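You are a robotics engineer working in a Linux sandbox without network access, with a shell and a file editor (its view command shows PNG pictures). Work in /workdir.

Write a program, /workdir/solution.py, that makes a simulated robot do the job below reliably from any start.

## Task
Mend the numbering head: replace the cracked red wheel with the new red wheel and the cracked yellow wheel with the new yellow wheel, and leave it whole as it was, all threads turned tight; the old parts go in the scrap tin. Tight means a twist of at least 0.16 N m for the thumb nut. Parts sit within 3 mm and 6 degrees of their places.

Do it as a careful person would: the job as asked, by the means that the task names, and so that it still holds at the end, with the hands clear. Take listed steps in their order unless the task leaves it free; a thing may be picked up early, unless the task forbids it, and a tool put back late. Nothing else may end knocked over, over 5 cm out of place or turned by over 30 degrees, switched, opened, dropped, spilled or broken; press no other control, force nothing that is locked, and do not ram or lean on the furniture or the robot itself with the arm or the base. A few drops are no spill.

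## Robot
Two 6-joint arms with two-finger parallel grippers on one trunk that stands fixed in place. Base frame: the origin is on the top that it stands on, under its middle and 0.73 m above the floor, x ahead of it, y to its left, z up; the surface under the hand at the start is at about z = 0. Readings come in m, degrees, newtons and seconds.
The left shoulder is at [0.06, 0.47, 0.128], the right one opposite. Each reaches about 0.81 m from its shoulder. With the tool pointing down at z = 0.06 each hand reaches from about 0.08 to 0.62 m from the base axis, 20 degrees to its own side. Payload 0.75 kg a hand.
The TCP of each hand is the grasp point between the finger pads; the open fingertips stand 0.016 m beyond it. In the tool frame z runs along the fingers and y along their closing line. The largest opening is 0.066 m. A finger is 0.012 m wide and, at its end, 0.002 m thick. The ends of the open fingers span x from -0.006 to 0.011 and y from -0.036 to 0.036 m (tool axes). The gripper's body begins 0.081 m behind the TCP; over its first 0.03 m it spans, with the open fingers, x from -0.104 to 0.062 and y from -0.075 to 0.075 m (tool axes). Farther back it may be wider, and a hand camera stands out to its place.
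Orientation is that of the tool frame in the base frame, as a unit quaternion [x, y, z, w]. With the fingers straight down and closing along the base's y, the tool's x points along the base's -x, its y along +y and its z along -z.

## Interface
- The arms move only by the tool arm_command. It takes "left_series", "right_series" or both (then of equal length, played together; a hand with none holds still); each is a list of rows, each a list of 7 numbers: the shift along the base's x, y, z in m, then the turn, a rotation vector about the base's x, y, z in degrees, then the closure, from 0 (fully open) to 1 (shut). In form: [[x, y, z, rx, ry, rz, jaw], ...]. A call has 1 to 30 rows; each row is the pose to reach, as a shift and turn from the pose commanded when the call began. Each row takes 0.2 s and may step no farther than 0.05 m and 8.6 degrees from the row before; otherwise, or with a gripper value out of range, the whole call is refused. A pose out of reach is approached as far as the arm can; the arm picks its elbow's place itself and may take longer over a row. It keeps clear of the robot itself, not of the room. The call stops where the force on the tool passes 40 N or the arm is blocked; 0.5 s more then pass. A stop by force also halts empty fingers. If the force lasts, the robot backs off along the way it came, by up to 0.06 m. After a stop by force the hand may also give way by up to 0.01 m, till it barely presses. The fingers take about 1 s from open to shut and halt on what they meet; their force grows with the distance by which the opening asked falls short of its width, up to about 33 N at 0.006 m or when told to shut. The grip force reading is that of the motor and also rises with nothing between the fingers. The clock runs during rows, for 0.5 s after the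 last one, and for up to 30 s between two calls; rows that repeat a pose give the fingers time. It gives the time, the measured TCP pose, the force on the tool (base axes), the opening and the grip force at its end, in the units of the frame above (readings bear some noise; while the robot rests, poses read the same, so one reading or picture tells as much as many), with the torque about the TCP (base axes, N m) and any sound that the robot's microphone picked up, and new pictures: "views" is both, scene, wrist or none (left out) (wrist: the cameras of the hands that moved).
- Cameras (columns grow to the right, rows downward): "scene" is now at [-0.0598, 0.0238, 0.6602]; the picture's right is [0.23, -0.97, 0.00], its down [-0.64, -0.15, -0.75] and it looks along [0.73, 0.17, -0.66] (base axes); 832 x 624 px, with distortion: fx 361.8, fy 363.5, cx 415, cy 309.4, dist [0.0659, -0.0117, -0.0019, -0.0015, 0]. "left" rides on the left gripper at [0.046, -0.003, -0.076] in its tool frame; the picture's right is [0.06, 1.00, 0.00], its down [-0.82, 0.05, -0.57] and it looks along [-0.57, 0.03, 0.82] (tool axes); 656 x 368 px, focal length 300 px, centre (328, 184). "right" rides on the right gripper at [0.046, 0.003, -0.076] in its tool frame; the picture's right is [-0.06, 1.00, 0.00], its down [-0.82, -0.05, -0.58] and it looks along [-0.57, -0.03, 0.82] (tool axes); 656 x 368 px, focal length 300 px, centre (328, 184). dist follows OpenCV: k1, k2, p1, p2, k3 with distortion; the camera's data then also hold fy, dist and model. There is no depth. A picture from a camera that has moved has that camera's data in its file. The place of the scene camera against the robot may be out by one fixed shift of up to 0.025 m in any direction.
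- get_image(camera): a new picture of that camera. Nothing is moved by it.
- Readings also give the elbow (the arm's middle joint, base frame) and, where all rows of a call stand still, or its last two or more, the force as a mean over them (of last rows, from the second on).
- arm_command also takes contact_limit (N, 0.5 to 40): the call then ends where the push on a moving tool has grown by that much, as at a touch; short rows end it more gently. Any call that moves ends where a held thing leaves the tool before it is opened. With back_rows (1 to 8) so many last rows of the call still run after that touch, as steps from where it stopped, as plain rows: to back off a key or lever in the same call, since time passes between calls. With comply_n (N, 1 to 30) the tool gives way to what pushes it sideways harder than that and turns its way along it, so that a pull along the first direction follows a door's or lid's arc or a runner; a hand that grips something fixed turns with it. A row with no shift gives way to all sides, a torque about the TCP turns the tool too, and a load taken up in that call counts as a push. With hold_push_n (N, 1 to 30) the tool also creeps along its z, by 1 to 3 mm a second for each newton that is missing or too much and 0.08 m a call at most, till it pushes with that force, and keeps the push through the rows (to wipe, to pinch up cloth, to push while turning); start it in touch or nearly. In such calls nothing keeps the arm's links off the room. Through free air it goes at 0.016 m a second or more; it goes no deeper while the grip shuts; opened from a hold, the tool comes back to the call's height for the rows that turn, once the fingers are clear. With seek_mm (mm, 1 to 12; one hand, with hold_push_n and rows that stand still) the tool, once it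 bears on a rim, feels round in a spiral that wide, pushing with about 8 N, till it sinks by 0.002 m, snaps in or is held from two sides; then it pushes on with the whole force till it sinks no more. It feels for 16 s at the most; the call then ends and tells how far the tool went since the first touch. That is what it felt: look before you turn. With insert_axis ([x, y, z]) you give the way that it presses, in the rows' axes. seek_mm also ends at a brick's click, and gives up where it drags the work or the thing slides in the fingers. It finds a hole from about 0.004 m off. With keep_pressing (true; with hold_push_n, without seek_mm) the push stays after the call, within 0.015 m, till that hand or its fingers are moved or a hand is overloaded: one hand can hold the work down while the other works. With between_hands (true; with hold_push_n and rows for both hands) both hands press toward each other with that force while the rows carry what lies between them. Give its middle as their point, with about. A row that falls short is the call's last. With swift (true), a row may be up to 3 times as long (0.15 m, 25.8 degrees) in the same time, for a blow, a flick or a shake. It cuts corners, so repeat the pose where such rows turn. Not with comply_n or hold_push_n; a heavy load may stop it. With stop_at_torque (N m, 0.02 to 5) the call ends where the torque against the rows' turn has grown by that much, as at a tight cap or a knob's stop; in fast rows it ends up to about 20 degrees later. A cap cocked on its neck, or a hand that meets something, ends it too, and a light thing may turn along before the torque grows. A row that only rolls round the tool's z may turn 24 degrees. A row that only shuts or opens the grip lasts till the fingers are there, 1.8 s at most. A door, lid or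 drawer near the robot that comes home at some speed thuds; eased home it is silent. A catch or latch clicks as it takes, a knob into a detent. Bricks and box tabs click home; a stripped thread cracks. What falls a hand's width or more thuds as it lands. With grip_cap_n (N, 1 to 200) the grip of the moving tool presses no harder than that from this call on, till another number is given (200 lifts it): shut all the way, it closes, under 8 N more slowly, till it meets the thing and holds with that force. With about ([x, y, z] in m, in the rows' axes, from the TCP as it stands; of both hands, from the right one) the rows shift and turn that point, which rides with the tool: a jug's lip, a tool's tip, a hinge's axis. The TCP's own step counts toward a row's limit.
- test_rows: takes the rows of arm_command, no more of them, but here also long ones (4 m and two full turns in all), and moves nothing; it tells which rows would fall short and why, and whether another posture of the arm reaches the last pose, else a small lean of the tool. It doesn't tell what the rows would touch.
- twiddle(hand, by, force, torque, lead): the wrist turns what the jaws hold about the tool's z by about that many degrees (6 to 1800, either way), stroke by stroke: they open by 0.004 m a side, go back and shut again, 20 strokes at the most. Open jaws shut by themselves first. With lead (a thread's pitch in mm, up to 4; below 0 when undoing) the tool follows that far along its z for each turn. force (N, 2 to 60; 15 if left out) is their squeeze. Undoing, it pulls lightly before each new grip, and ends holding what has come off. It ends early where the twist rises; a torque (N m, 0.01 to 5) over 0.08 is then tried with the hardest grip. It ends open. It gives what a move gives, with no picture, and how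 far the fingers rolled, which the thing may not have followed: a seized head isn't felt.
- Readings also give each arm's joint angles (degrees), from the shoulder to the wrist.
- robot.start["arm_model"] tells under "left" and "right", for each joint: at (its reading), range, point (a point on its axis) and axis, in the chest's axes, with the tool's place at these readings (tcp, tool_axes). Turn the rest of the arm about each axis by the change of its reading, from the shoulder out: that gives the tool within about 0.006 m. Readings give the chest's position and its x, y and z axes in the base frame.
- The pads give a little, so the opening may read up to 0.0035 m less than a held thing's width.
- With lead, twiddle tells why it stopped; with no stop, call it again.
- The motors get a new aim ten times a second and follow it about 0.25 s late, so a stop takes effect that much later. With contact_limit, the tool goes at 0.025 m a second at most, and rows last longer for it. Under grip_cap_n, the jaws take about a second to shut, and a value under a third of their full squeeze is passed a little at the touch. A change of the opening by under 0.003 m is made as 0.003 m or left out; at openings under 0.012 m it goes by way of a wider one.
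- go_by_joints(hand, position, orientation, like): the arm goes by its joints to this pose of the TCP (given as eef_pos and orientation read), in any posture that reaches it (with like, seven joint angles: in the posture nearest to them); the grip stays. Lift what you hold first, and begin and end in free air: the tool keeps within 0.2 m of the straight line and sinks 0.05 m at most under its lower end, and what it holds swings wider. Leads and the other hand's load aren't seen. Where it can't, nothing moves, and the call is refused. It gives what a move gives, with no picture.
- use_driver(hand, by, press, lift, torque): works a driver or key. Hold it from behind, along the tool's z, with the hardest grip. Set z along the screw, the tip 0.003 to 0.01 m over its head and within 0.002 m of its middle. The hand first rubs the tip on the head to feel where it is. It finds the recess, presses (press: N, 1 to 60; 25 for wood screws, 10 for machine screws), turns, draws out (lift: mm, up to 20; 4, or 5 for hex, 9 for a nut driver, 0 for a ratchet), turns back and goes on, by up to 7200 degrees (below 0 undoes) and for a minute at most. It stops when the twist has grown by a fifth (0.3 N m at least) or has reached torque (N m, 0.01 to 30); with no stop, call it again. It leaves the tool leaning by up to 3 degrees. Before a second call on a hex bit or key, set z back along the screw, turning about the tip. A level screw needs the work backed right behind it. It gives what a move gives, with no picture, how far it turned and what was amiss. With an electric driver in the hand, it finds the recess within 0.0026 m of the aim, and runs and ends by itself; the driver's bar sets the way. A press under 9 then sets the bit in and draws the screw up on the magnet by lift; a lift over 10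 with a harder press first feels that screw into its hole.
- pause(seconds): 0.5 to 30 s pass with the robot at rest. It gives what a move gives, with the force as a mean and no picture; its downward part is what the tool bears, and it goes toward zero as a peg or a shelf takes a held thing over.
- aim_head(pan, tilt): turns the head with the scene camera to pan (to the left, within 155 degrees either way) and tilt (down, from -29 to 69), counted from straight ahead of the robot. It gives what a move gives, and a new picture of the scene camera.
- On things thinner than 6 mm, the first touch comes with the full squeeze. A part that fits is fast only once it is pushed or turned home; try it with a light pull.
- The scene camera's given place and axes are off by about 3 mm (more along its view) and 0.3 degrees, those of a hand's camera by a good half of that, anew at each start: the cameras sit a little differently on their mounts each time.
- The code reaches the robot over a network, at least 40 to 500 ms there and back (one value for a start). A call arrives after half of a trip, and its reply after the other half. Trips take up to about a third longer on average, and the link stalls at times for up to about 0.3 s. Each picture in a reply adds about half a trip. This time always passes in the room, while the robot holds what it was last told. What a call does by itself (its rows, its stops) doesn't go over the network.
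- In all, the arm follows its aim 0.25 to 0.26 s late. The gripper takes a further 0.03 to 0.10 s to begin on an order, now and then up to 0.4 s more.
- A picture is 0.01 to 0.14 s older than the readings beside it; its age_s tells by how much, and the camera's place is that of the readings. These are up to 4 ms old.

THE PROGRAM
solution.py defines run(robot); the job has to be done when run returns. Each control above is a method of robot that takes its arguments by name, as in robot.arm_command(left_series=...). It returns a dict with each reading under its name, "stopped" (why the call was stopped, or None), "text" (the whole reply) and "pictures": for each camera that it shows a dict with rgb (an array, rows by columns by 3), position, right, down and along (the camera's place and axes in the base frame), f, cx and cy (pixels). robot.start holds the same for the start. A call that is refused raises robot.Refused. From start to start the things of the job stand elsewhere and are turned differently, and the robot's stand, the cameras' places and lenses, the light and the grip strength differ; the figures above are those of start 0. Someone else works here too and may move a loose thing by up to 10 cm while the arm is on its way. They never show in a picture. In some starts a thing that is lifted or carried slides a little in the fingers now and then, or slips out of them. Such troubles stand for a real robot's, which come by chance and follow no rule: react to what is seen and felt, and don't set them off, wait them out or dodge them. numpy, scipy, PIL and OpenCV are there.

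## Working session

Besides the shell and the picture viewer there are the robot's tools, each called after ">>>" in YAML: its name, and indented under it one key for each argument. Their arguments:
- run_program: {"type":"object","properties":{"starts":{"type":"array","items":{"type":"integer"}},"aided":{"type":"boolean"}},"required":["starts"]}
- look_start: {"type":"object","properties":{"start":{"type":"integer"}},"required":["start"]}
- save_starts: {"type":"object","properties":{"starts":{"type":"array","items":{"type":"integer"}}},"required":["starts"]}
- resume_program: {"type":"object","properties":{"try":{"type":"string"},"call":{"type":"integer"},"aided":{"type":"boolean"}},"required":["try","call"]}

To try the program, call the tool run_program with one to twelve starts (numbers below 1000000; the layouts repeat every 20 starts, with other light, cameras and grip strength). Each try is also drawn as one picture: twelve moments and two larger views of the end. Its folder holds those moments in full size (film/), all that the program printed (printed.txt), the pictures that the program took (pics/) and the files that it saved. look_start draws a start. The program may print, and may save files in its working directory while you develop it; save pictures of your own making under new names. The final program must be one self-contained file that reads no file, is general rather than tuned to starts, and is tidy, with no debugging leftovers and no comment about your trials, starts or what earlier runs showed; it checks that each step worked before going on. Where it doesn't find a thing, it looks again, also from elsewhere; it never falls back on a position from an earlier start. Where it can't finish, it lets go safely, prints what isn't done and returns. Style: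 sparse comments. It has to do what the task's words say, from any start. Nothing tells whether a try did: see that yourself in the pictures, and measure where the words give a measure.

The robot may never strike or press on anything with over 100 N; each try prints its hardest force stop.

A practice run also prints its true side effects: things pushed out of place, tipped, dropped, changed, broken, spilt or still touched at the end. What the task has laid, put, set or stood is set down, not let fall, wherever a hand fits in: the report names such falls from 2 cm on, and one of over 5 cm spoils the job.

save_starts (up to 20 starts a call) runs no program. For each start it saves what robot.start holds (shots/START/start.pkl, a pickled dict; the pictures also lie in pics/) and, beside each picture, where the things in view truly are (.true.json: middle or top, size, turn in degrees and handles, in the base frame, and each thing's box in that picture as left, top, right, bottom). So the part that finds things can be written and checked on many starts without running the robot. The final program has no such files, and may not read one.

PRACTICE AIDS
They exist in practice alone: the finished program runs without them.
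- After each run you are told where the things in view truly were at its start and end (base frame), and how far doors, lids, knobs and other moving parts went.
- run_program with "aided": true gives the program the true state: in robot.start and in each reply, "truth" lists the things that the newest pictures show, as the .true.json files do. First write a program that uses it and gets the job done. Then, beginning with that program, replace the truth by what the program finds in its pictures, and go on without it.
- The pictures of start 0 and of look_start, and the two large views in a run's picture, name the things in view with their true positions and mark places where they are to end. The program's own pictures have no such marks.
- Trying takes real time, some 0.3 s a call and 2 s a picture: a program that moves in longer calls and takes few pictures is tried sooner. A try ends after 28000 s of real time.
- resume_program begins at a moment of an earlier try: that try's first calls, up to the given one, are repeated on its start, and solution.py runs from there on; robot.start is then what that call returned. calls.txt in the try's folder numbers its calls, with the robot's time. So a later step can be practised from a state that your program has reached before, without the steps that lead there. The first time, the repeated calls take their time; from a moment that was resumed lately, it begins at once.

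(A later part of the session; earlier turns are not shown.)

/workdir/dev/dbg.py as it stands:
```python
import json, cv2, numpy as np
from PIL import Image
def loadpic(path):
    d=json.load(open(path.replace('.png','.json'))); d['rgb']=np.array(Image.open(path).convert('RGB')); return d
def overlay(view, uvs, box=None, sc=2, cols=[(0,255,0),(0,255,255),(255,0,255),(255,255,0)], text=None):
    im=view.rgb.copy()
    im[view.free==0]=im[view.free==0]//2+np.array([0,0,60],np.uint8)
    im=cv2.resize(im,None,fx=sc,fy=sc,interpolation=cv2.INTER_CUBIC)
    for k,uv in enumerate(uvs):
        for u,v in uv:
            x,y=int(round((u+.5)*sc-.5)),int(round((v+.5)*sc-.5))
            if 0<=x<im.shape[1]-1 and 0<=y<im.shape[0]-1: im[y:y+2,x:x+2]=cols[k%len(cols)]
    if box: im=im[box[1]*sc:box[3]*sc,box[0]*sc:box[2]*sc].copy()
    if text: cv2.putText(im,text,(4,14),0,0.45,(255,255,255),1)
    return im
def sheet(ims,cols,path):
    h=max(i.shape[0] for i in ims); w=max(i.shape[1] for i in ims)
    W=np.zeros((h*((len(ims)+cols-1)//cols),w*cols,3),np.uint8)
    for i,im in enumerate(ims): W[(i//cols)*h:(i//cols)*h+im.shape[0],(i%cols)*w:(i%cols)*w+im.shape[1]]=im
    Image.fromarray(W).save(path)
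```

```bash
cd /workdir; sed -n 1,380p src/e_job.py
```

```text
CRUISE = 0.165
THREAD_TOP = 102.5
STROKE = 156
PUSH = 7
TIGHT = 0.16
PATIENCE = 6


class Job(Bench):
    def __init__(self, robot):
        super().__init__()
        self.robot = robot
        self.hands = [Hand(robot, side) for side in ('left', 'right')]
        self.worker = self.doubt = self.trouble = None
        self.offset = np.zeros(3)
        self.shunned, self.foiled = [], []
        self.surveyed = self.inspected = self.tight = False

    # Moving about

    def cruise(self):
        return CRUISE + (0.01 if self.head is None else self.head[2, 3])

    def park(self, hand):
        if not hand.parked:
            hand.rise(self.cruise())
            hand.go(down(np.clip(hand.twist(hand.T), -120, 120), [0.28, hand.shoulder[1], 0.27]))
            hand.parked = True

    def set_out(self, hand):
        hand.parked = False
        hand.rise(self.cruise())
        if not hand.anchored:
            hand.anchor()
        if not hand.calibrated and hand.part is None:
            hand.calibrate()

    def travel(self, hand, goal):
        """Takes a hand to above the goal, clear of the head, with the other hand out of its way."""
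        for other in self.hands:
            if other is not hand:
                self.park(other)
        hand.parked = False
        goal = pose([*goal[:2, 3], max(self.cruise(), goal[2, 3])], goal)
        if apart(goal, hand.T) > 0.01 or abs(hand.twist(goal) - hand.twist(hand.T)) > 10:
            self.set_out(hand)
            hand.go(goal)

    def glance(self, hand, goal):
        """A picture of what lies under the goal, taken from the side so that the held part does not hide it."""
        hand.rise(self.cruise())
        self.travel(hand, min((goal @ pose([0, y, 0]) for y in (-0.09, 0.09)),
                              key=lambda T: abs(hand.lack(T) + 0.15) + (abs(hand.twist(T)) > 165)))
        return self.see_held(hand)

    def easiest(self, hand, tools, opening, without=None):
        """Of some poses for the tool, the number of the one with room that needs least roll, and its room."""
        rooms = self.clearance(np.array([apply(hand.within_reach(T), gripper(opening)) for T in tools]), without)
        twists = np.array([hand.twist(T) for T in tools])
        rooms[np.abs(twists) > 160] = -1
        for bad in self.foiled:
            alike = np.array([apart(T, bad) < 0.02 and abs(T[:3, 1] @ bad[:3, 1]) > 0.9 for T in tools])
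            rooms[alike] = rooms[alike].clip(max=-0.003)
        best = int(np.argmax(rooms.clip(max=0.02) - 1e-6 * np.abs(twists - hand.twist(hand.T))))
        return best, rooms[best]

    def reacher(self, hand, W, slack=0.005):
        """The hand itself if it reaches a place, else the one that comes nearest."""
        tool = down(0, W[:3, 3] + [0, 0, 0.02])
        return hand if hand.lack(tool) < slack else min(self.hands, key=lambda other: other.lack(tool))

    # Looking

    def overviews(self):
        """Scene pictures from several aims of the head, with both arms out of the way."""
        for pan, tilt in ((0, 55), (20, 48), (-20, 60)):
            for hand in self.hands:
                self.park(hand)
            view = View(self.robot.aim_head(pan=pan, tilt=tilt)['pictures']['scene'])
            view.T = pose(self.offset) @ view.T
            keep(view, name='scene')
            yield view

    def spot_head(self, view):
        level = self.board if self.head is None else self.on_board(self.board[:2, 3], heading(self.board))
        score, W = search(view, self.head_solids(), level, self.s, 0.25, range(0, 360, 9),
                          handicap=lambda points: self.beyond(points) > 0)[0]
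        trace(view, 'head', self.head_solids(), W, self.s, score)
        if score > 0.33:
            self.head = W
        return score > 0.33

    def note_head(self, view, fits, trust):
        """Takes the best of some fits as the head's pose, and its axis as upright."""
        hand = self.worker
        W, q = max(fits, key=quality)
        trace(view, 'head', self.head_solids(5), W, self.s, q)
        if q < 0.55:
            raise Trouble('the head is not where it was')
        seen = inv(view.T) @ W
        hand.level(W[:3, 2], trust)
        view.T = hand.T @ hand.mount
        self.head = levelled(view.T @ seen, [0, 0, 0.1 * self.s])
        log('    head', show(self.head), 'skew', rotvec(hand.skew))
        return view

    def catch_head(self):
        """Measures the head while the tilt of the hand's readings is still unknown."""
        view, solids = self.worker.look(), self.head_solids()
        tilts = [pose(R=rot([x, y, 0])) for x, y in ((0, 0), (3, 0), (-3, 0), (0, 3), (0, -3))]
        starts = [search(view, solids, self.head @ tilt, self.s, 0.06, range(-12, 13, 4))[0][1] for tilt in tilts]
        return self.note_head(view, [fit(view, solids, start, self.s, (0.02, 6), (12, 8, 4, 2), [0, 0, 0.1 * self.s])
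                                     for start in starts], 1.0)

    def track_head(self, view, radius, unsure=0):
        """Fits of the head near its last place, with up to so many of its topmost parts left out."""
        turns = np.arange(-round(radius / 0.01), round(radius / 0.01) + 1) * 2.5
        for count in range(max(len(self.stack[:5]) - unsure, 0), len(self.stack[:5]) + 1):
            solids = self.head_solids(count)
            for start in self.head, search(view, solids, self.head, self.s, radius, turns)[0][1]:
                yield fit(view, solids, start, self.s, (0.005, 1.5), (8, 4, 2), [0, 0, 0.1 * self.s])

    def see_head(self, radius=0.008, unsure=0):
        view = self.worker.look()
        return self.note_head(view, self.track_head(view, radius, unsure), 0.3 if unsure else 0.7)

    def find_head(self, see):
        """Brings the empty hand over the head to see it; failing that, looks for it from afar first."""
        hand, views = self.worker, self.overviews()
        while True:
            hand.spread(SPAN)
            hand.rise(self.cruise())
            self.travel(hand, down(hand.bearing(self.head) + 20, self.head[:3, 3]))
            try:
                return see()
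            except Trouble:
                if not any(self.spot_head(view) for view in views):
                    raise

    def survey(self):
        if not any(self.find_board(view) and self.spot_head(view) for view in self.overviews()):
            raise Trouble('the head is not in sight')
        coarse = self.head
        self.gauge()
        self.offset = self.offset + self.head[:3, 3] - coarse[:3, 3]
        self.board = pose(self.head[:3, 3] - coarse[:3, 3]) @ self.board
        for view in self.overviews():
            for part in (self.red, self.yellow):
                part.at = next(iter(self.places(view, part, self.on_board(self.board[:2, 3]), 0.5)), part.at)
            if self.find_tin(view) and self.red.at is not None and self.yellow.at is not None:
                self.surveyed = True
                return
        raise Trouble('the tin or a new wheel is not in sight')

    def gauge(self):
        """Measures the head's scale from two pictures half a turn of the wrist apart."""
        def ray(view):
            return view.T[:3, 3], self.on_shaft(100)[:3, 3] - view.T[:3, 3]

        hand = self.worker = min(self.hands, key=lambda hand: hand.lack(down(0, self.on_shaft(160)[:3, 3])))
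        self.find_head(self.catch_head)
        hand.settle(down(hand.bearing(self.head) + 20, self.on_shaft(160)[:3, 3]), 0.004, 0.008, 2, tries=2)
        a, u = ray(self.see_head())
        hand.roll(-180)
        b, v = ray(self.catch_head())
        factor = (b - a) @ (u - v) / ((u - v) @ (u - v))
        log('GAUGE', self.s * factor, (a + factor * u - b - factor * v) / MM)
        if not 0.85 < self.s * factor < 1.1:
            raise Trouble('the size of the head could not be measured')
        self.s *= factor
        self.head[:3, 3] = b + factor * v - [0, 0, 0.1 * self.s]

    def guesses(self, part):
        """Where to look for a loose part: where it was, where the scene camera sees its like, all over the board."""
        if part.at is not None:
            yield part.at
        yield from self.places(next(self.overviews()), part, self.on_board(self.board[:2, 3]), 0.5)
        last = self.head if part.at is None else part.at
        yield from sorted((self.on_board(p) for p in self.board_points(0.05, 0.14)), key=lambda W: apart(W, last))

    def locate(self, hand, part):
        """Searches until a hand's camera has a loose part; returns that hand."""
        for guess in self.guesses(part):
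            for _ in range(2):
                finder = self.reacher(hand, guess)
                yaw = finder.bearing(guess) + np.clip(finder.twist(finder.T), -150, 150)
                height = self.cruise() + 0.08 * (self.beyond(guess[:3, 3]) > 0.02)
                finder.spread(SPAN)
                finder.rise(height)
                self.travel(finder, down(yaw, [*guess[:2, 3], height]) @ pose([0.025, 0, 0]))
                view = finder.look()
                W = self.recognise(view, part, self.on_board(guess[:2, 3]), 0.12)
                if W is None:
                    break
                if apart(W, guess) < 0.03:
                    self.note_place(part, W, self.lacks_hub(view, part, W))
                    return finder
                guess = W
        part.on_rim = not part.on_rim and part.shape is not plate
        raise Trouble(f'the {part.name} is nowhere to be seen')

    def note_place(self, part, W, overturned):
        """Keeps count of a wheel's digits as long as it has not been moved."""
        if part.shape is wheel and part.at is not None:
            turn = wrap(heading(W) - heading(part.at))
            W = W @ yawed(wrap(turn, 36) - turn)
            part.oriented &= apart(W, part.at) < 0.02 and abs(wrap(turn, 36)) < 11
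        part.at, part.overturned = W, overturned and not part.cracked and not part.on_rim

    def sight(self, hand, part):
        """Measures a part once more from close by."""
        if part in self.stack:
            if not self.see_on_shaft(self.see_head(), part, [part.level]):
                raise Trouble(f'the {part.name} is not on the shaft')
            return
        view = hand.look()
        start = part.at if lean(part.at) > LEANS else levelled(part.at)
        starts = start, search(view, part.solids, start, self.s, 0.012)[0][1]
        W, q = self.refine(view, part, starts, tilt=6 if lean(part.at) > LEANS else 2)
        trace(view, part.name, part.solids, W, self.s, q)
        if q < 0.5 or not self.coloured(view, part, W):
            raise Trouble(f'the {part.name} is not where it was')
        twin = {self.red: self.old_red, self.yellow: self.old_yellow}.get(part)
        if twin and not part.on_rim and is_cracked(view, W, self.s):
            twin.at, twin.scrapped, part.at, part.oriented = W, False, None, False
            raise Trouble(f'the {twin.name} lies in place of the {part.name}')
        self.note_place(part, W, self.lacks_hub(view, part, W) or self.shows_collar(view, part, W))

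    def orient(self, hand, part):
        """Reads the digits on a wheel's rim from a slant."""
        tools = [down(a, part.at[:3, 3] + [0, 0, 0.075]) @ pose([0.09, 0, 0]) for a in range(0, 360, 30)]
        tools = [T for T in tools if self.beyond(T[:3, 3]) < 0.01] or tools
        for _ in range(min(3, len(tools))):
            tool = tools.pop(self.easiest(hand, tools, SPAN + 0.02)[0])
            self.travel(hand, tool)
            hand.go(tool)
            view = hand.look()
            start = search(view, part.solids, levelled(part.at), self.s, 0.02)[0][1]
            W, q = fit(view, part.solids, start, self.s, (0.01, (2, 2, 1)), (6, 3, 2))
            W, match, lead = read_digits(view, W, self.s)
            trace(view, part.name, part.solids, W, self.s, q)
            log('  digits', match, lead)
            if q < 0.5:
                raise Trouble(f'the {part.name} is not where it was')
            if match > 0.55 and lead > 0.08:
                part.at = part.at @ yawed(36 * round(wrap(heading(W) - heading(part.at)) / 36))
                part.oriented = True
                return
        raise Trouble(f'the digits of the {part.name} cannot be read')

    def see_tin(self, view):
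        """Measures the tin in a hand's picture; if it is not there, looks for it from afar and returns False."""
        solids = tin(*self.tin_size)
        score, W = search(view, solids, self.tin, 1, 0.025, range(-6, 7, 2))[0]
        W, q = fit(view, solids, W, 1, ((0.01, 0.01, 0.004), (1.5, 1.5, 3)))
        trace(view, 'tin', solids, W, 1, q)
        log('  tin score', score)
        if q + score > 1.0:
            self.tin = self.on_board(W[:2, 3], heading(W))
        elif not any(self.find_tin(view) for view in self.overviews()):
            raise Trouble('the tin is not in sight')
        return q + score > 1.0

    def see_held(self, hand):
        """Measures how the part sits in the fingers; returns the picture with the part blanked out."""
        view, part = hand.look(), hand.part
        pivot = [0, 0, 0.01]
        slid = [pose([x, 0, z]) @ hand.taken for x, z in ((0, 0), (0.004, 0), (-0.004, 0), (0, 0.004))]
        W, q = max((fit(view, part.solids, hand.T @ H, self.s, (0.004, (0.2, 0.2, 3)), (10, 5, 3), pivot) for H in slid),
                   key=quality)
        swung = [hand.T @ pose([0, 0, 0.01], rot([0, a, 0])) @ up(-0.01) @ inv(hand.T) @ W for a in (-14, 0, 14)]
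        loose, better = max((fit(view, part.solids, start, self.s, (0.005, 10), (12, 6, 3), pivot) for start in swung),
                            key=quality)
        log('  held', show(pose(R=DOWN) @ inv(hand.T) @ W), 'loose q%.2f' % better, show(pose(R=DOWN) @ inv(hand.T) @ loose))
        if better > q + 0.04 and lean(inv(W) @ loose) > 3:
            W, q = loose, better
        trace(view, 'held ' + part.name, part.solids, W, self.s, q)
        if q > 0.45:
            hand.hold = inv(hand.T) @ W
        self.blank(view, part.solids, W)
        return view

    # Taking and putting down

    def grasp(self, hand, part, yaw):
        """Comes down on a part, looking on the way, and shuts the fingers on it."""
        log('== grasp', part.name, hand.side, yaw)
        grip = part.grip(yaw, self.s)
        hand.spread(part.opening(self.s))
        self.travel(hand, self.place(part) @ grip)
        self.foiled.append(self.place(part) @ grip)
        if part in self.stack:
            self.sight(hand, part)
        for height, tol in ((0.05, 0.008), (0.018, 0.003)):
            if hand.T[2, 3] > (self.place(part) @ grip)[2, 3] + 1.5 * height:
                hand.settle(up(height) @ self.place(part) @ grip, tol, 0.3 * height, 3, tries=3)
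                self.sight(hand, part)
        hand.settle(up(0.001) @ self.place(part) @ grip, ztol=0.0015)
        self.clasp(hand, part, part.at if part.at is not None and lean(part.at) > LEANS else self.place(part), grip)

    def clasp(self, hand, part, W, grip):
        hand.shut(40 if part is self.nut else 28)
        if abs(hand.width - part.width * MM * self.s) > 0.0035:
            raise Trouble(f'the fingers missed the {part.name}')
        seen = inv(hand.T) @ W
        hand.hold = hand.taken = pose(seen[:3, 3] * [1, 0, 1], rot([0, swing(seen), 0]) @ grip[:3, :3].T)
        hand.part, hand.full, part.at, part.on_rim = part, hand.width, None, False
        self.foiled.clear()
        log('  taken', show(pose(R=DOWN) @ hand.hold))

    def release(self, hand, opening):
        hand.part, hand.balks = None, 0
        hand.open(opening)

    def fitting(self, part):
        """The grips with which the fingers pass the guide pin and the wrist has room."""
        yaws = (162, -162, 18, -18) if part.shape is wheel else part.grips
        return [yaw for yaw in yaws if abs(self.worker.twist(self.head @ part.grip(yaw, self.s))) < 150]

    def height(self):
        """The level of the worker's part, in design mm."""
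        return ((self.worker.T @ self.worker.hold)[2, 3] - self.head[2, 3]) / MM / self.s

    def draw(self, level=SHAFT_TOP + 8, step=0.008):
        """Draws the held part up the shaft, too gently to lift the block; False if it holds fast."""
        hand, start = self.worker, self.height()
        line = hand.read[:2, 3].copy()
        for _ in range(30):
            if self.height() > level:
                return True
            hand.shift([*(line - hand.read[:2, 3]) / 3, step if self.height() < start + 7 else 0.014])
            if self.height() > SHAFT_TOP + 8 and hand.part in self.stack:
                self.stack.remove(hand.part)
            if hand.force[2] < -6.5:
                hand.shift([0, 0, -step])
                break
        return False

    def take_off(self, part):
        """Lifts a part a little, rocks it so that the one below does not cling to it, and draws it off."""
        if part is self.nut:
            return self.unscrew()
        hand, self.doubt = self.worker, part
        self.grasp(hand, part, min(self.fitting(part), key=lambda yaw: abs(
            hand.twist(self.head @ part.grip(yaw, self.s)) - hand.twist(hand.T))))
        part.oriented = part.seated or part.shape is not wheel
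        if self.draw(self.height() + 3, 0.006):
            hand.wobble(4)
        if not self.draw():
            raise Trouble(f'the {part.name} sticks on the shaft')

    def get(self, hand, part):
        """Brings a loose part into the hand, by way of a free spot where it cannot be gripped as needed."""
        for _ in range(4):
            finder = self.locate(hand, part)
            if part.cracked and self.in_tin(part.at):
                return
            yaw = self.working_grip(hand, part) if finder is hand else None
            self.grasp(finder, part, self.any_grip(finder, part) if yaw is None else yaw)
            if part.overturned:
                finder = self.turn_over(finder)
            elif yaw is not None:
                return
            self.put_aside(finder, hand)
        raise Trouble(f'the {part.name} cannot be gripped as needed')

    def working_grip(self, hand, part):
        """A grip in which the part can go straight to its place, or None."""
        if lean(part.at) > LEANS or part.overturned:
            return None
        if not part.cracked:
            if hand.lack(self.place(part) @ part.grip(0, self.s)) > 0.005:
                return None
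            if not part.oriented:
                self.orient(hand, part)
        yaw, room = self.best_grip(hand, part, part.grips if part.cracked else self.fitting(part))
        return yaw if room > 0.006 else None
```

```bash
cd /workdir; sed -n 381,760p src/e_job.py; cat src/z_log.py dev/x_flip.py
```

```text
    def any_grip(self, hand, part):
        across = sorted(part.grips, key=lambda yaw: abs((self.place(part) @ part.grip(yaw, self.s))[:3, 1] @ part.at[:3, 2]))
        yaw, room = self.best_grip(hand, part, across[:2] if lean(part.at) > LEANS else across)
        if room < -0.004:
            raise Trouble(f'there is no room to grip the {part.name}')
        return yaw

    def best_grip(self, hand, part, yaws):
        best, room = self.easiest(hand, [self.place(part) @ part.grip(yaw, self.s) for yaw in yaws],
                                  part.opening(self.s), part)
        log('  grip', yaws[best], 'room', room)
        return yaws[best], room

    def turn_over(self, giver):
        """Passes the held part to the other hand, fingertips to fingertips; returns that hand."""
        part, taker = giver.part, next(hand for hand in self.hands if hand is not giver)
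        log('== turn over', part.name)
        part.oriented = part.shape is not wheel
        taker.spread(SPAN)
        for hand, gap in ((giver, 0.02), (taker, 0.13)):
            side = np.sign(hand.shoulder[1])
            self.set_out(hand)
            hand.go(down(36, [0.21, side * gap, 0.28]))
            hand.shift(w=[-90 * side, 0, 0])
        W = giver.T @ giver.hold @ part.over
        grip = min((part.grip(yaw, self.s) for yaw in part.grips), key=lambda T: np.linalg.norm(taker.off(W @ T)[1]))
        for gap in (0.05, 0.03, 0.018, 0):
            view = taker.look()
            view.T = inv(W) @ view.T
            start = search(view, part.solids, pose(), self.s, 0.01 + gap, (-12, 0, 12))[0][1]
            seen, q = self.refine(view, part, [start], tilt=6)
            trace(view, part.name, part.solids, seen, self.s, q)
            if q < 0.5:
                raise Trouble(f'the {part.name} is not seen in the {giver.side} hand')
            W = W @ seen @ yawed(wrap(heading(seen), part.period) - heading(seen))
            log('  rel', show(inv(W) @ taker.T), show(grip))
            taker.shift(*taker.off(W @ up(gap) @ grip), step=0.01)
        taker.settle(W @ grip, 0.002, 0.0015, 3)
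        log('  rel', show(inv(W) @ taker.T), show(grip))
        self.clasp(taker, part, W, grip)
        self.release(giver, SPAN)
        return taker

    def put_aside(self, hand, taker):
        """Lays the held part on bare baize, within reach of the hand that will take it next."""
        part = hand.part
        log('== put aside', part.name)
        spots = self.board_points(0.04, 0.01)
        spots[:, 2] = self.head[2, 3]
        space = np.vstack([circle(0.015, 0.005, 4), circle(0.036, 0.005, 16), circle(0.065, 0.1, 24)])
        room = self.clearance(spots[:, None] + space)
        lack = {h: np.array([h.lack(down(0, p + [0, 0, 0.03])) for p in spots]) for h in self.hands}
        score = room.clip(max=0.035) + 10 * room.clip(max=0) - 0.03 * np.linalg.norm(spots - self.head[:3, 3], axis=1)
        score -= sum(np.interp(lack[h], (-0.53, -0.33, -0.06, -0.005, 0.5), (0.2, 0, 0, 0.005, 1)) for h in (hand, taker))
        if hand is taker:
            score -= 0.3 * (0.06 - np.maximum(*lack.values())).clip(0)
        righting = pose(R=rot([0, -np.clip(swing(hand.hold), -38, 38) * (lean(hand.hold) > 35), 0]))
        for _ in range(5):
            spot = spots[np.argmax(score - sum(np.linalg.norm(spots - bad, axis=1) < 0.04 for bad in self.shunned[-5:]))]
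            self.shunned.append(spot)
            tools = [down(a, spot + [0, 0, 0.02]) @ righting for a in range(0, 360, 15)]
            tool = tools[self.easiest(hand, tools, part.opening(self.s))[0]]
            if self.bare(self.glance(hand, tool), spot):
                break
        self.travel(hand, tool)
        self.lower(hand, tool, spot[2], hand.width + 0.016)
        self.shunned.clear()
        part.oriented &= lean(part.at) < LEANS or part.shape is not wheel
        part.at = levelled(part.at) if lean(part.at) < 45 else self.on_board(spot)

    def bare(self, view, spot):
        points = spot + np.vstack([circle(r, 0.005, round(r * 3000)) for r in np.arange(0.003, 0.035, 0.002)])
        uv = view.pixels(points[self.beyond(points) < -0.03])
        edges = np.linalg.norm(sample(view.grain, uv), axis=1) * view.is_free(uv) > 0.55
        keep(view, name='bare', uv=uv[view.is_free(uv)][::5], q=edges.mean())
        log('  bare', view.n, edges.mean(), view.is_free(uv).mean())
        return edges.mean() < 0.03

    def lower(self, hand, tool, floor, opening):
        """Lowers the held part at the tool's place until it touches the floor, and lets go.

        Each failure widens what passes for the floor, so that the hand gets rid of the part in the end."""
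        part, slack = hand.part, 0.008 + 0.008 * hand.balks
        hand.balks += 1
        corners = np.vstack([solid.points for solid in part.solids]) * self.s
        tool = hand.within_reach(tool)
        tool = up(floor - apply(tool @ hand.hold, corners)[:, 2].min()) @ tool
        if hand.T[2, 3] > tool[2, 3] + slack + 0.052:
            hand.settle(up(slack + 0.032) @ tool, 0.005, 0.02, 4, tries=2)
        hand.settle(up(slack + 0.004) @ tool, 0.003, 0.005, 2, tries=3)
        for _ in range(4):
            if hand.shift([0, 0, -0.03], step=0.004, contact_limit=5) and hand.T[2, 3] < tool[2, 3] + slack:
                break
        else:
            raise Trouble(f'something is in the way of the {part.name}')
        log('  down', (hand.T[2, 3] - tool[2, 3]) / MM, show(hand.T @ hand.hold))
        part.at = hand.T @ hand.hold
        self.release(hand, opening)
        self.doubt = None
        hand.rise(hand.T[2, 3] + 0.04)

    # The steps of the job

    def strip(self, part):
        self.take_off(part)
        self.inspected = False
        taker = self.reacher(self.worker, self.berth(part), 0.02) if part.cracked else self.worker
        if not part.cracked or taker is not self.worker:
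            self.put_aside(self.worker, taker)

    def berth(self, part):
        """The place for a cracked wheel: the far end of the tin, or midway in the room that the other one leaves."""
        end = self.tin_size[0] * MM / 2
        for other in self.parts:
            if other is not part and other.at is not None and self.in_tin(other.at):
                x = (inv(self.tin) @ other.at)[0, 3]
                return self.tin @ pose([(x - math.copysign(end + 0.015, x)) / 2, 0, 0])
        return max((self.tin @ pose([side * (end - 0.037), 0, 0]) for side in (-1, 1)), key=lambda W: apart(W, self.head))

    def scrap(self, part):
        hand = self.worker if self.worker.part is part else self.reacher(self.worker, self.berth(part), 0.02)
        if hand.part is not part:
            self.get(hand, part)
        if hand.part is part:
            log('== scrap', part.name)
            self.lay_in_tin(hand)
            hand.rise(self.cruise())
            view = hand.look()
            W = self.recognise(view, part, part.at, 0.03)
            if W is None or not self.see_tin(view) or not self.in_tin(W):
                raise Trouble(f'the {part.name} does not lie in the tin')
            part.at = W
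            tell(part.name, 'scrap tin')
        part.scrapped = True

    def lay_in_tin(self, hand):
        part = hand.part
        for _ in range(3):
            tools = [self.berth(part) @ down(a, [0, 0, 0.025]) for a in (0, 180)]
            yaw = 180 * self.easiest(hand, tools, hand.width + 0.008)[0]
            if self.see_tin(self.glance(hand, self.tin @ down(yaw) @ pose([0.065, 0, 0]))):
                break
        else:
            raise Trouble('the tin is not where it was')
        self.travel(hand, self.berth(part) @ down(yaw))
        hand.settle(self.berth(part) @ down(yaw, [0, 0, 0.07]), 0.004, 0.01, 3, tries=3)
        view, solids = self.see_held(hand), tin(*self.tin_size)
        W, q = max((fit(view, solids, self.tin @ pose([0, y, z]), 1, ((0.001, 0.004, 0.004), (1, 1, 2)), (8, 4))
                    for y in np.arange(-0.009, 0.01, 0.003) for z in (-0.005, 0, 0.005)), key=quality)
        trace(view, 'tin', solids, W, 1, q)
        if q < 0.4:
            raise Trouble('the tin is not where it was')
        self.tin = self.on_board(W[:2, 3], heading(W))
        hand.settle(self.berth(part) @ down(yaw, [0, 0, 0.052]), 0.002, 0.005, 2, tries=3)
        self.lower(hand, self.berth(part) @ down(yaw, [0, 0, 0.025]), self.tin[2, 3] + 0.004, hand.width + 0.008)

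    def mount(self, part):
        hand = self.worker
        self.get(hand, part)
        self.bring_over_shaft()
        self.slide_down(part.seat)
        self.release(hand, part.opening(self.s))
        hand.rise(hand.T[2, 3] + 0.035)
        seen = self.see_on_shaft(self.see_head(), part, [part.seat])
        tell(part.name, 'service block')
        if not seen or not part.seated:
            raise Trouble(f'the {part.name} does not sit right')
        self.doubt = None

    def bring_over_shaft(self):
        hand, part = self.worker, self.worker.part
        log('== bring', part.name)
        self.doubt = part
        view = self.glance(hand, self.on_shaft(SHAFT_TOP) @ inv(hand.hold))
        W, q = max(self.track_head(view, 0.012), key=quality)
        trace(view, 'head', self.head_solids(), W, self.s, q)
        if q < 0.55 or apart(W @ up(0.1), self.head) > 0.013:
            raise Trouble('the head is not where it was')
        self.travel(hand, self.on_shaft(SHAFT_TOP) @ inv(hand.hold))
        hand.settle(self.on_shaft(SHAFT_TOP + 20) @ inv(hand.hold), 0.002, 0.005, 1, tries=3)
        self.see_held(hand)
        if lean(hand.hold) > 12 or np.linalg.norm((hand.hold - hand.taken)[:3, 3]) > 0.006:
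            raise Trouble(f'the {part.name} has slid in the fingers')
        self.hover()

    def hover(self):
        self.worker.settle(self.on_shaft(SHAFT_TOP + 6) @ inv(self.worker.hold), 0.0008, 0.0025, 1, tries=3)

    def slide_down(self, seat):
        """Lowers the held part along the shaft, feeling for the way where it catches."""
        hand, part = self.worker, self.worker.part
        spirals = [3, 3, 4.5, 4.5, 6]
        for _ in range(36):
            d, w = hand.off(self.on_shaft(seat) @ inv(hand.hold))
            steer = 0.6 * (self.height() > SHAFT_TOP)
            step = 0.004 if self.height() > 92 else 0.014
            hand.shift([*steer * d[:2], -np.clip(0.002 - d[2], 0.002, step)], w / 2, step=0.006)
            log('  rel', show(inv(self.head) @ hand.T @ hand.hold), 'level', self.height(), 'seat', seat)
            if self.height() < seat + 2.2 and hand.force[2] > 4.5 or self.height() < seat - 4:
                self.stack.append(part)
                part.level, part.turn = seat, 0.0
                return
            if hand.force[2] > 6:
                if not spirals:
                    break
                caught = self.height()
                hand.shift(rest=3, hold_push_n=6, seek_mm=spirals.pop(0))
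                if self.height() > max(caught - 1.5, SHAFT_TOP - 4) and apart(hand.T @ hand.hold, self.head) > 0.0035:
                    hand.rise(hand.T[2, 3] + 0.012)
                    self.hover()
        self.draw()
        raise Trouble(f'the {part.name} does not go down the shaft')

    def nut_yaw(self, twist):
        return self.worker.bearing(self.head) + twist - heading(self.head)

    def grip_nut(self, twist):
        """Takes the nut with the wrist wound up, and bears down so that the loose block stays put."""
        self.doubt = self.nut
        self.worker.rise(self.cruise())
        self.grasp(self.worker, self.nut, self.nut_yaw(twist))
        self.worker.shift(rest=7, hold_push_n=PUSH)

    def turn_nut(self, twist, **options):
        return self.worker.roll(twist - self.worker.twist(self.worker.T), hold_push_n=PUSH, **options)

    def unscrew(self):
        hand, loose = self.worker, 0
        for _ in range(18):
            self.grip_nut(-STROKE)
            if not loose:
                before = hand.read
                self.turn_nut(45 - STROKE)
                loose = int(abs(hand.torque[2]) < 0.14 and apart(before, hand.read) < 0.003)
            if loose:
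                self.turn_nut(STROKE)
                loose += 1
                if (self.nut.level > THREAD_TOP - 2 or loose > 6) and self.draw(step=0.004):
                    return
            self.release(hand, self.nut.opening(self.s))
        raise Trouble('the thumb nut does not come off')

    def screw_on(self):
        hand, part = self.worker, self.nut
        if part not in self.stack:
            self.get(hand, part)
            turn = yawed(heading(inv(hand.hold)[:3, :3] @ DOWN) - self.nut_yaw(STROKE - 15))
            hand.hold, hand.taken = hand.hold @ turn, hand.taken @ turn
            self.bring_over_shaft()
            self.slide_down(THREAD_TOP)
        log('== screw')
        for _ in range(14):
            if hand.part is None:
                self.grip_nut(STROKE)
            near = part.level < part.seat + 3.5
            tight = self.turn_nut(-STROKE, turn=6 if near else 23, stop_at_torque=0.12) and near and self.tighten()
            self.release(hand, part.opening(self.s))
            if tight:
                break
        else:
            raise Trouble('the thumb nut does not get tight')
        hand.rise(hand.T[2, 3] + 0.03)
        self.sight(hand, part)
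        tell(part.name, 'service block')
        self.tight, self.doubt = True, None

    def tighten(self):
        """Turns the nut on in small steps; True if it then bears well over the twist that is asked."""
        hand, twists = self.worker, [0.0]
        while np.mean(twists[-2:]) < 1.8 * TIGHT and len(twists) < 12 and hand.twist(hand.T) > -169:
            hand.roll(-2, rest=1, hold_push_n=PUSH)
            twists.append(hand.torque[2])
        return np.mean(twists[-2:]) > 1.55 * TIGHT

    def empty_hands(self):
        for hand in sorted(self.hands, key=lambda hand: hand.part is not None):
            part = hand.part
            if part is not None and part not in self.stack:
                hand.part = None
                hand.shift(rest=1)
                if hand.width > hand.full - 0.008:
                    hand.part, doubt = part, self.doubt
                    self.put_aside(hand, hand)
                    self.doubt = doubt
                    continue
                part.at = self.on_board(hand.T[:2, 3])
                part.oriented = part.shape is not wheel
            if not hand.parked:
                self.release(hand, max(hand.width, hand.full + 0.012))
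                hand.rise(self.cruise())

    def recover(self):
        """Leaves both hands empty and clear, and finds out what became of the part that was being handled."""
        self.empty_hands()
        if self.doubt is not None:
            self.inspect()

    def inspect(self):
        """Measures the head anew and looks which parts are on its shaft."""
        if self.doubt and self.doubt not in self.stack:
            self.stack.append(self.doubt)
            self.doubt.level = self.doubt.seat
        view = self.find_head(lambda: self.see_head(0.05, unsure=2))
        for part in self.stack[:-3:-1]:
            if self.see_on_shaft(view, part, np.arange(part.seat, SHAFT_TOP + 1, 4)):
                part.at = None
                break
            self.stack.pop()
            part.oriented &= part.at is not None or part.shape is not wheel
        self.inspected, self.doubt = True, None

    def steps(self):
        """What remains to be done, from how things stand now."""
        wanted = [self.white, self.red, self.blue, self.yellow, self.plate, self.nut]
        right = 0
        while right < len(self.stack) and self.stack[right] is wanted[right] and wanted[right].seated:
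            right += 1
        steps = [('find the things', self.survey)] * (not self.surveyed)
        loose = [part for part in self.parts if part.cracked and not part.scrapped and part not in self.stack]
        for part in loose + self.stack[right:][::-1]:
            steps += [(f'take off the {part.name}', self.strip, part)] * (part in self.stack)
            steps += [(f'scrap the {part.name}', self.scrap, part)] * part.cracked
        steps += [('check the stripped head', self.inspect)] * (not self.inspected)
        steps += [(f'put on the {part.name}', self.mount, part) for part in wanted[right:-1]]
        return steps + [('tighten the thumb nut', self.screw_on)] * (not self.tight)

    def attempt(self, step, *args):
        """Does a step or, if the last one failed, puts things straight instead; True if that worked."""
        try:
            if self.trouble:
                self.recover()
                self.trouble = None
            else:
                step(*args)
        except (Trouble, self.robot.Refused) as trouble:
            self.trouble = trouble
            log('TROUBLE', trouble)
            budget()
        return not self.trouble

    def run(self):
        failures = Counter()
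        while self.steps():
            name, *step = self.steps()[0]
            log('=====', name)
            failures[name] += not self.attempt(*step)
            if failures[name] > PATIENCE:
                print(f'Stopped, as {self.trouble}. Not done: ' + ', '.join(step[0] for step in self.steps()) + '.')
                break
        for _ in range(PATIENCE):
            self.doubt = self.trouble = None
            if self.attempt(self.withdraw):
                return
        print(f'The hands are not clear, as {self.trouble}.')

    def withdraw(self):
        self.empty_hands()
        for hand in self.hands:
            self.park(hand)


def run(robot):
    Job(robot).run()


import pickle, time, traceback, os
np.set_printoptions(precision=2, suppress=True, linewidth=220)
_LOG = open('log.txt', 'a')
_N = {'call': 0, 'truth': None}
def log(*a):
    print(*[round(float(x), 3) if isinstance(x, (float, np.floating)) else x for x in a], file=_LOG, flush=True)
def show(T):
    return None if T is None else [round(float(v), 1) for v in (*T[:3, 3] * 1000, *np.degrees(T[:2, 2]), heading(T if T[2, 2] > 0 else T[:3, :3] @ DOWN))]
def tell(*names):
    if _N['truth']: log('TRUTH', [(t['name'], t['centre'], t['yaw'], t['tilt']) for t in _N['truth'] if t['name'] in names and 'tilt' in t])
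class Spy:
    def __init__(self, robot):
        self.r = robot; self.start = robot.start; self.Refused = robot.Refused; _N['truth'] = robot.start.get('truth')
        if len(self.start.get('pictures') or {}) < 3:
            self.start = dict(self.start, pictures={c: robot.get_image(camera=c)['pictures'][c] for c in ('left', 'right')})
    def __getattr__(self, name):
        f = getattr(self.r, name)
        def call(**kw):
            _N['call'] += 1
            try:
                r = f(**kw)
            except self.Refused as e:
                log('  #%d REFUSED' % _N['call'], name, str(e)[:300]); raise
            if r.get('truth') is not None and r.get('pictures'): _N['truth'] = r['truth']
            if 't' in r and name != 'get_image':
                for side in ('left', 'right'):
                    rows = kw.get(side + '_series')
                    if rows or kw.get('hand') == side:
                        R = Rotation.from_quat(r[side + '_orientation']).as_matrix()
                        z = R[:, 2]
                        log('  #%d %.0f' % (_N['call'], r['t']), side[0].upper(), ('%dr' % len(rows), np.r_[np.array(rows[-1][:3]) * 1000, rows[-1][3:6]].round(1).tolist()) if rows else name,
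                            '> p', (np.array(r[side + '_eef_pos']) * 1000).round(1).tolist(), 'z', np.degrees(z[:2]).round(1).tolist(), 'y%.1f' % heading(R @ DOWN), 'F', np.round(r.get(side + '_mean force', r[side + '_contact_force']), 1).tolist(), 'T%.2f' % r[side + '_wrist_torque'][2],
                            'w%.1f/%.0f' % (r[side + '_gripper_width'] * 1000, r[side + '_gripper_force']), rows and {k: v for k, v in kw.items() if 'series' not in k} or '', r['stopped'] or '',
                            {k: v for k, v in r.items() if not k.startswith(('left_', 'right_', 'chest', 'head', 'text', 'truth', 'pictures', 'left joints', 'right joints', 'stopped')) and k != 't'} or '')
            for p in (r.get('pictures') or {}).values(): p['n'] = _N['call']
            return r
        return call
_View = View.__init__
def _view(self, pic):
    _View(self, pic); self.n = pic.get('n', 0); self.pic = {k: v for k, v in pic.items() if k != 'rgb'}; self.raw = pic['rgb']; self.truth = _N['truth']
View.__init__ = _view
def keep(view, **meta):
    os.makedirs('v', exist_ok=True)
    f = 'v/%04d' % view.n
    if not os.path.exists(f + '.png'): cv2.imwrite(f + '.png', view.raw[..., ::-1])
    with open(f + '.pkl', 'ab') as o: pickle.dump(dict(meta, pic=view.pic, T=view.T, truth=view.truth, free=cv2.imencode('.png', view.free)[1]), o)
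def trace(view, name, solids, W, s, q, **meta):
    uv = outline(view, solids, W, s)[1]
    keep(view, name=name, W=W, s=s, q=q, uv=uv[view.is_free(uv)].astype(np.float32), **meta)
    log('  see', view.n, name, 'q%.2f' % q, show(W))
def budget():
    _N['bad'] = _N.get('bad', 0) + 1
    if _N['bad'] > BUDGET: raise RuntimeError('budget')
BUDGET = 10
_run = run
def run(robot):
    t0, c0 = time.time(), time.process_time()
    try:
        _run(Spy(robot))
    except Exception:
        log(traceback.format_exc()); print(traceback.format_exc()[-80:])
    log('REAL', time.time() - t0, 'CPU', time.process_time() - c0, time.strftime('%X'))
def _run(robot):
    job = Job(robot)
    job.survey()
    def flip(part):
        hand = job.worker
        if part in job.stack: job.take_off(part)
        else: job.get(hand, part)
        job.put_aside(job.turn_over(hand), hand)
        done.append(part)
    done = []
    k = int(abs(robot.start['left_eef_pos'][0]) * 1e4) % 2
    for part in (job.red, job.yellow)[k], job.nut:
        for _ in range(5):
            if part not in done: job.attempt(flip, part)
    job.run()
BUDGET = 16
```

```bash
cd /workdir; cat dev/ed.py dev/mk.sh dev/strip.py dev/ov.sh dev/lg.py dev/vs.py; ls runs | tail -14; grep -n "places\|GAUGE" runs/030_start47/log.txt | head -20
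```

```text
def sub(f,a,b):
    f='/workdir/src/'+{'a':'a_geom','b':'b_vision','c':'c_hand','d':'d_bench','e':'e_job','z':'z_log'}[f]+'.py'
    s=open(f).read(); assert s.count(a)==1,(f,a,s.count(a)); open(f,'w').write(s.replace(a,b))
def redef(f,name,new):
    import re
    f='/workdir/src/'+{'a':'a_geom','b':'b_vision','c':'c_hand','d':'d_bench','e':'e_job','z':'z_log'}[f]+'.py'
    L=open(f).read().split('\n'); i=[k for k,l in enumerate(L) if re.match(r'\s*(def|class) '+name+r'\b',l)]; assert len(i)==1,(name,i); i=i[0]
    ind=len(L[i])-len(L[i].lstrip()); j=i+1
    while j<len(L) and (not L[j].strip() or len(L[j])-len(L[j].lstrip())>ind): j+=1
    if new:
        while not L[j-1].strip(): j-=1
    open(f,'w').write('\n'.join(L[:i]+(new.strip('\n').split('\n') if new else [])+L[j:]))
#!/bin/bash
cd /workdir && cat src/[a-e]_*.py src/z_log.py > solution.py && python -c "import ast;ast.parse(open('solution.py').read())" && (python -m pyflakes solution.py 2>/dev/null | head; true)
"""Builds the final solution.py from src/a-e without the development lines."""
import ast, glob, re, sys
src = ''.join(open(f).read() for f in sorted(glob.glob('/workdir/src/[a-e]_*.py')))
drop = set()
for node in ast.walk(ast.parse(src)):
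    if isinstance(node, ast.Expr) and isinstance(node.value, ast.Call) and getattr(node.value.func, 'id', '') in ('log', 'trace', 'keep', 'tell', 'budget'):
        drop |= set(range(node.lineno, node.end_lineno + 1))
out = '\n'.join(l for i, l in enumerate(src.split('\n'), 1) if i not in drop)
ast.parse(out)
assert not re.search(r'(?<![\w.])(log|trace|keep|tell|budget|show)\(', out)
open(sys.argv[1] if len(sys.argv) > 1 else '/workdir/solution.py', 'w').write(out)
print(len(out.split('\n')), 'lines', len(out), 'chars; longest', max(map(len, out.split('\n'))))
#!/bin/bash
# overview of a run: troubles and end
for d in /workdir/runs/$1_start*; do echo "--- $(basename $d)"; awk -v all="$2" '/^  #/{n=$1" "$2} /^=====/{step=$0} /^== /{sub_=$0} /TROUBLE/{print n, $0, "|", substr(step,7), "|", substr(sub_,4)} /REAL|Error|REFUSED/{print n,$0} all&&/^==/{print n,$0}' $d/log.txt | cut -c1-190; done
import sys,re
f=sys.argv[1]; a=int(sys.argv[2]) if len(sys.argv)>2 else 0; b=int(sys.argv[3]) if len(sys.argv)>3 else 10**9
n=0; out=[]
for l in open(f'runs/{f}/log.txt'):
    m=re.match(r'\s+#(\d+)',l)
    if m: n=int(m.group(1))
    if not a<=n<=b: continue
    l=l.rstrip()
    if 'aim-read' in l and out: out[-1]+=' A'+re.sub(r'\s+',' ',l.split('aim-read')[1]); continue
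    l=re.sub(r'(?<![\d.])-?0\.0(?!\d)','0',l).replace(', ',' ').replace("'","")
    l=re.sub(r'\s+',' ',l); l=re.sub(r'\{stopped in.*','',l)
    out.append(l)
print('\n'.join(x[:230] for x in out))
import sys,pickle,cv2,numpy as np
sys.path.insert(0,'/workdir/dev')
from dbg import sheet
def metas(run,n):
    f=open(f'/workdir/runs/{run}/v/{n:04d}.pkl','rb'); out=[]
    while True:
        try: out.append(pickle.load(f))
        except EOFError: return out
def draw(run,n,box=None,sc=2):
    im=cv2.imread(f'/workdir/runs/{run}/v/{n:04d}.png')[...,::-1]
    im=(255*(im/255)**0.75).astype(np.uint8)
    im=cv2.resize(im,None,fx=sc,fy=sc,interpolation=cv2.INTER_CUBIC)
    txt=f'{run} {n}'
    for k,m in enumerate(metas(run,n)):
        if 'q' in m: txt+=' q%.2f'%m['q']
        for u,v in m.get('uv',[]):
            x,y=int(round((u+.5)*sc-.5)),int(round((v+.5)*sc-.5))
            if 0<=x<im.shape[1]-1 and 0<=y<im.shape[0]-1: im[y:y+(2 if sc>1 else 1),x:x+(2 if sc>1 else 1)]=[(0,255,0),(0,255,255),(255,0,255),(255,255,0)][k%4]
    if box: im=im[int(box[1]*sc):int(box[3]*sc),int(box[0]*sc):int(box[2]*sc)].copy()
    cv2.putText(im,txt,(4,14),0,0.45,(255,255,255),1)
    return im
if __name__=='__main__':
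    sc=float(sys.argv[1]); cols=int(sys.argv[2]); box=None if sys.argv[3]=='-' else list(map(int,sys.argv[3].split(',')))
    ims=[]
    for a in sys.argv[4:]:
        if a.isdigit(): ims.append(draw(run,int(a),box,sc))
        else: run=a
    sheet(ims,cols,'/workdir/pics/m.png')
029_start35
029_start39
030_start42
030_start47
030_start50
030_start52
030_start53
030_start55
030_start59
030_start60
030_start64
030_start68
030_start71
030_start78
23:GAUGE 0.927 [-0.06 -0.18 -0.17]
30:  places red wheel [(0.68, [399.7, 336.1]), (0.22, [479.1, 7.4]), (0.2, [479.1, 36.3]), (0.19, [479.1, -79.2])]
31:  places yellow wheel [(0.68, [327.4, 513.1]), (0.06, [240.7, 502.3]), (0.05, [226.3, -104.5]), (0.04, [338.2, 654.0])]
32:  places tin [(0.5, [403.3, -3.4]), (0.41, [258.8, -61.2]), (0.38, [280.5, -79.2]), (0.37, [414.1, 289.2]), (0.36, [403.3, -57.6])]
533:  places cracked yellow wheel [(0.85, [400.8, -20.0]), (0.06, [378.8, -37.2]), (0.06, [421.6, -39.6]), (0.04, [422.8, -1.7])]
688:  places cracked red wheel [(0.9, [400.8, 27.7]), (0.05, [423.1, 44.1]), (0.03, [378.6, 11.3]), (0.03, [382.1, 44.1])]
705:  places red wheel [(0.86, [397.3, 332.6]), (0.14, [492.7, 296.8]), (0.13, [491.5, 357.6]), (0.12, [491.5, 411.3])]
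799:  places blue wheel [(0.8, [411.0, 431.2]), (0.01, [403.6, 402.7]), (0.0, [497.6, 499.2]), (0.0, [433.3, 449.8])]
874:  places yellow wheel [(0.81, [327.4, 505.7]), (0.05, [299.0, 507.0]), (0.04, [369.3, 505.7]), (0.04, [448.3, 504.5])]
931:  places yellow wheel [(0.86, [388.2, 324.8]), (0.04, [463.3, 332.2]), (0.03, [489.2, 334.7]), (0.03, [462.1, 259.6])]
1025:  places end plate [(0.71, [317.3, 410.4]), (0.41, [258.9, 293.6]), (0.36, [260.1, 315.5]), (0.33, [434.1, 491.9])]
1097:  places thumb nut [(0.88, [285.2, 326.7]), (0.14, [218.7, 272.8]), (0.14, [219.9, 359.3]), (0.13, [219.9, 324.2])]
1139:  places thumb nut [(0.12, [213.9, 210.0]), (0.09, [215.1, 243.5]), (0.07, [216.3, 274.6]), (0.06, [223.4, 314.1])]
1144:  places thumb nut [(0.53, [403.3, -21.6]), (0.28, [562.3, -36.1]), (0.22, [486.4, 278.4]), (0.17, [233.4, 538.6])]
1149:  places thumb nut [(0.0, [442.7, -142.8]), (0.0, [464.5, -142.8]), (0.0, [483.3, -133.9]), (0.0, [453.6, -125.0])]
1154:  places thumb nut [(0.18, [491.2, 224.8]), (0.17, [491.2, 254.6]), (0.15, [491.2, 187.8]), (0.14, [491.2, 160.4])]
1160:  places thumb nut [(0.17, [311.5, 533.8]), (0.13, [279.1, 533.8]), (0.12, [243.0, 511.0]), (0.12, [217.8, 483.4])]
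1166:  places thumb nut [(0.06, [224.8, 463.7]), (0.06, [222.4, 352.8]), (0.05, [223.6, 382.6]), (0.05, [224.8, 424.4])]
1169:  places thumb nut [(0.12, [212.1, 131.6]), (0.1, [213.3, 154.3]), (0.1, [212.1, 102.9]), (0.08, [221.7, 188.9])]
1172:  places thumb nut [(0.22, [484.3, 277.9]), (0.2, [493.9, 437.2]), (0.17, [492.7, 368.9]), (0.17, [493.9, 400.1])]
```

```bash
cd /workdir; python dev/vs.py 1.3 1 - 030_start47 1144; grep -n "TRUTH\|thumb nut" runs/030_start47/printed.txt | head; ls runs/030_start47 | head
```

```text
1:Stopped, as the thumb nut is nowhere to be seen. Not done: tighten the thumb nut.
calls.txt
film
film.png
log.txt
pics
printed.txt
solution.py
v[ WARN:0@0.027] global loadsave.cpp:275 findDecoder imread_('/workdir/runs/030_start47/v/1144.png'): can't open/read file: check file path/integrity
Traceback (most recent call last):
  File "/workdir/dev/vs.py", line 26, in <module>
    if a.isdigit(): ims.append(draw(run,int(a),box,sc))
                               ~~~~^^^^^^^^^^^^^^^^^^^
  File "/workdir/dev/vs.py", line 10, in draw
    im=cv2.imread(f'/workdir/runs/{run}/v/{n:04d}.png')[...,::-1]
       ~~~~~~~~~~~~~~~~~~~~~~~~~~~~~~~~~~~~~~~~~~~~~~~~^^^^^^^^^^
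TypeError: 'NoneType' object is not subscriptable
```

View /workdir/pics/m.png

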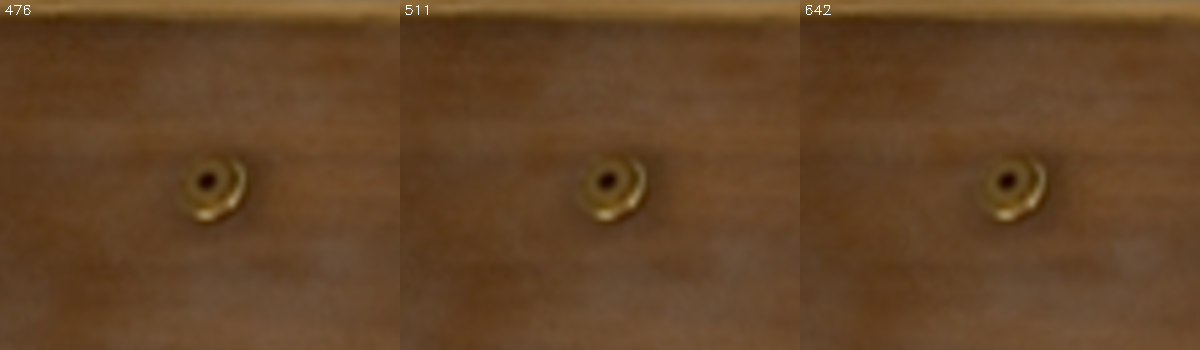

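```bash
cd /workdir; ls runs/030_start47/v | awk -F. '$1>=470 && $1<=480' ; python dev/vs.py 1.2 1 - 030_start47 476
```

```text
0471.pkl
0471.png
0476.pkl
0476.png
```

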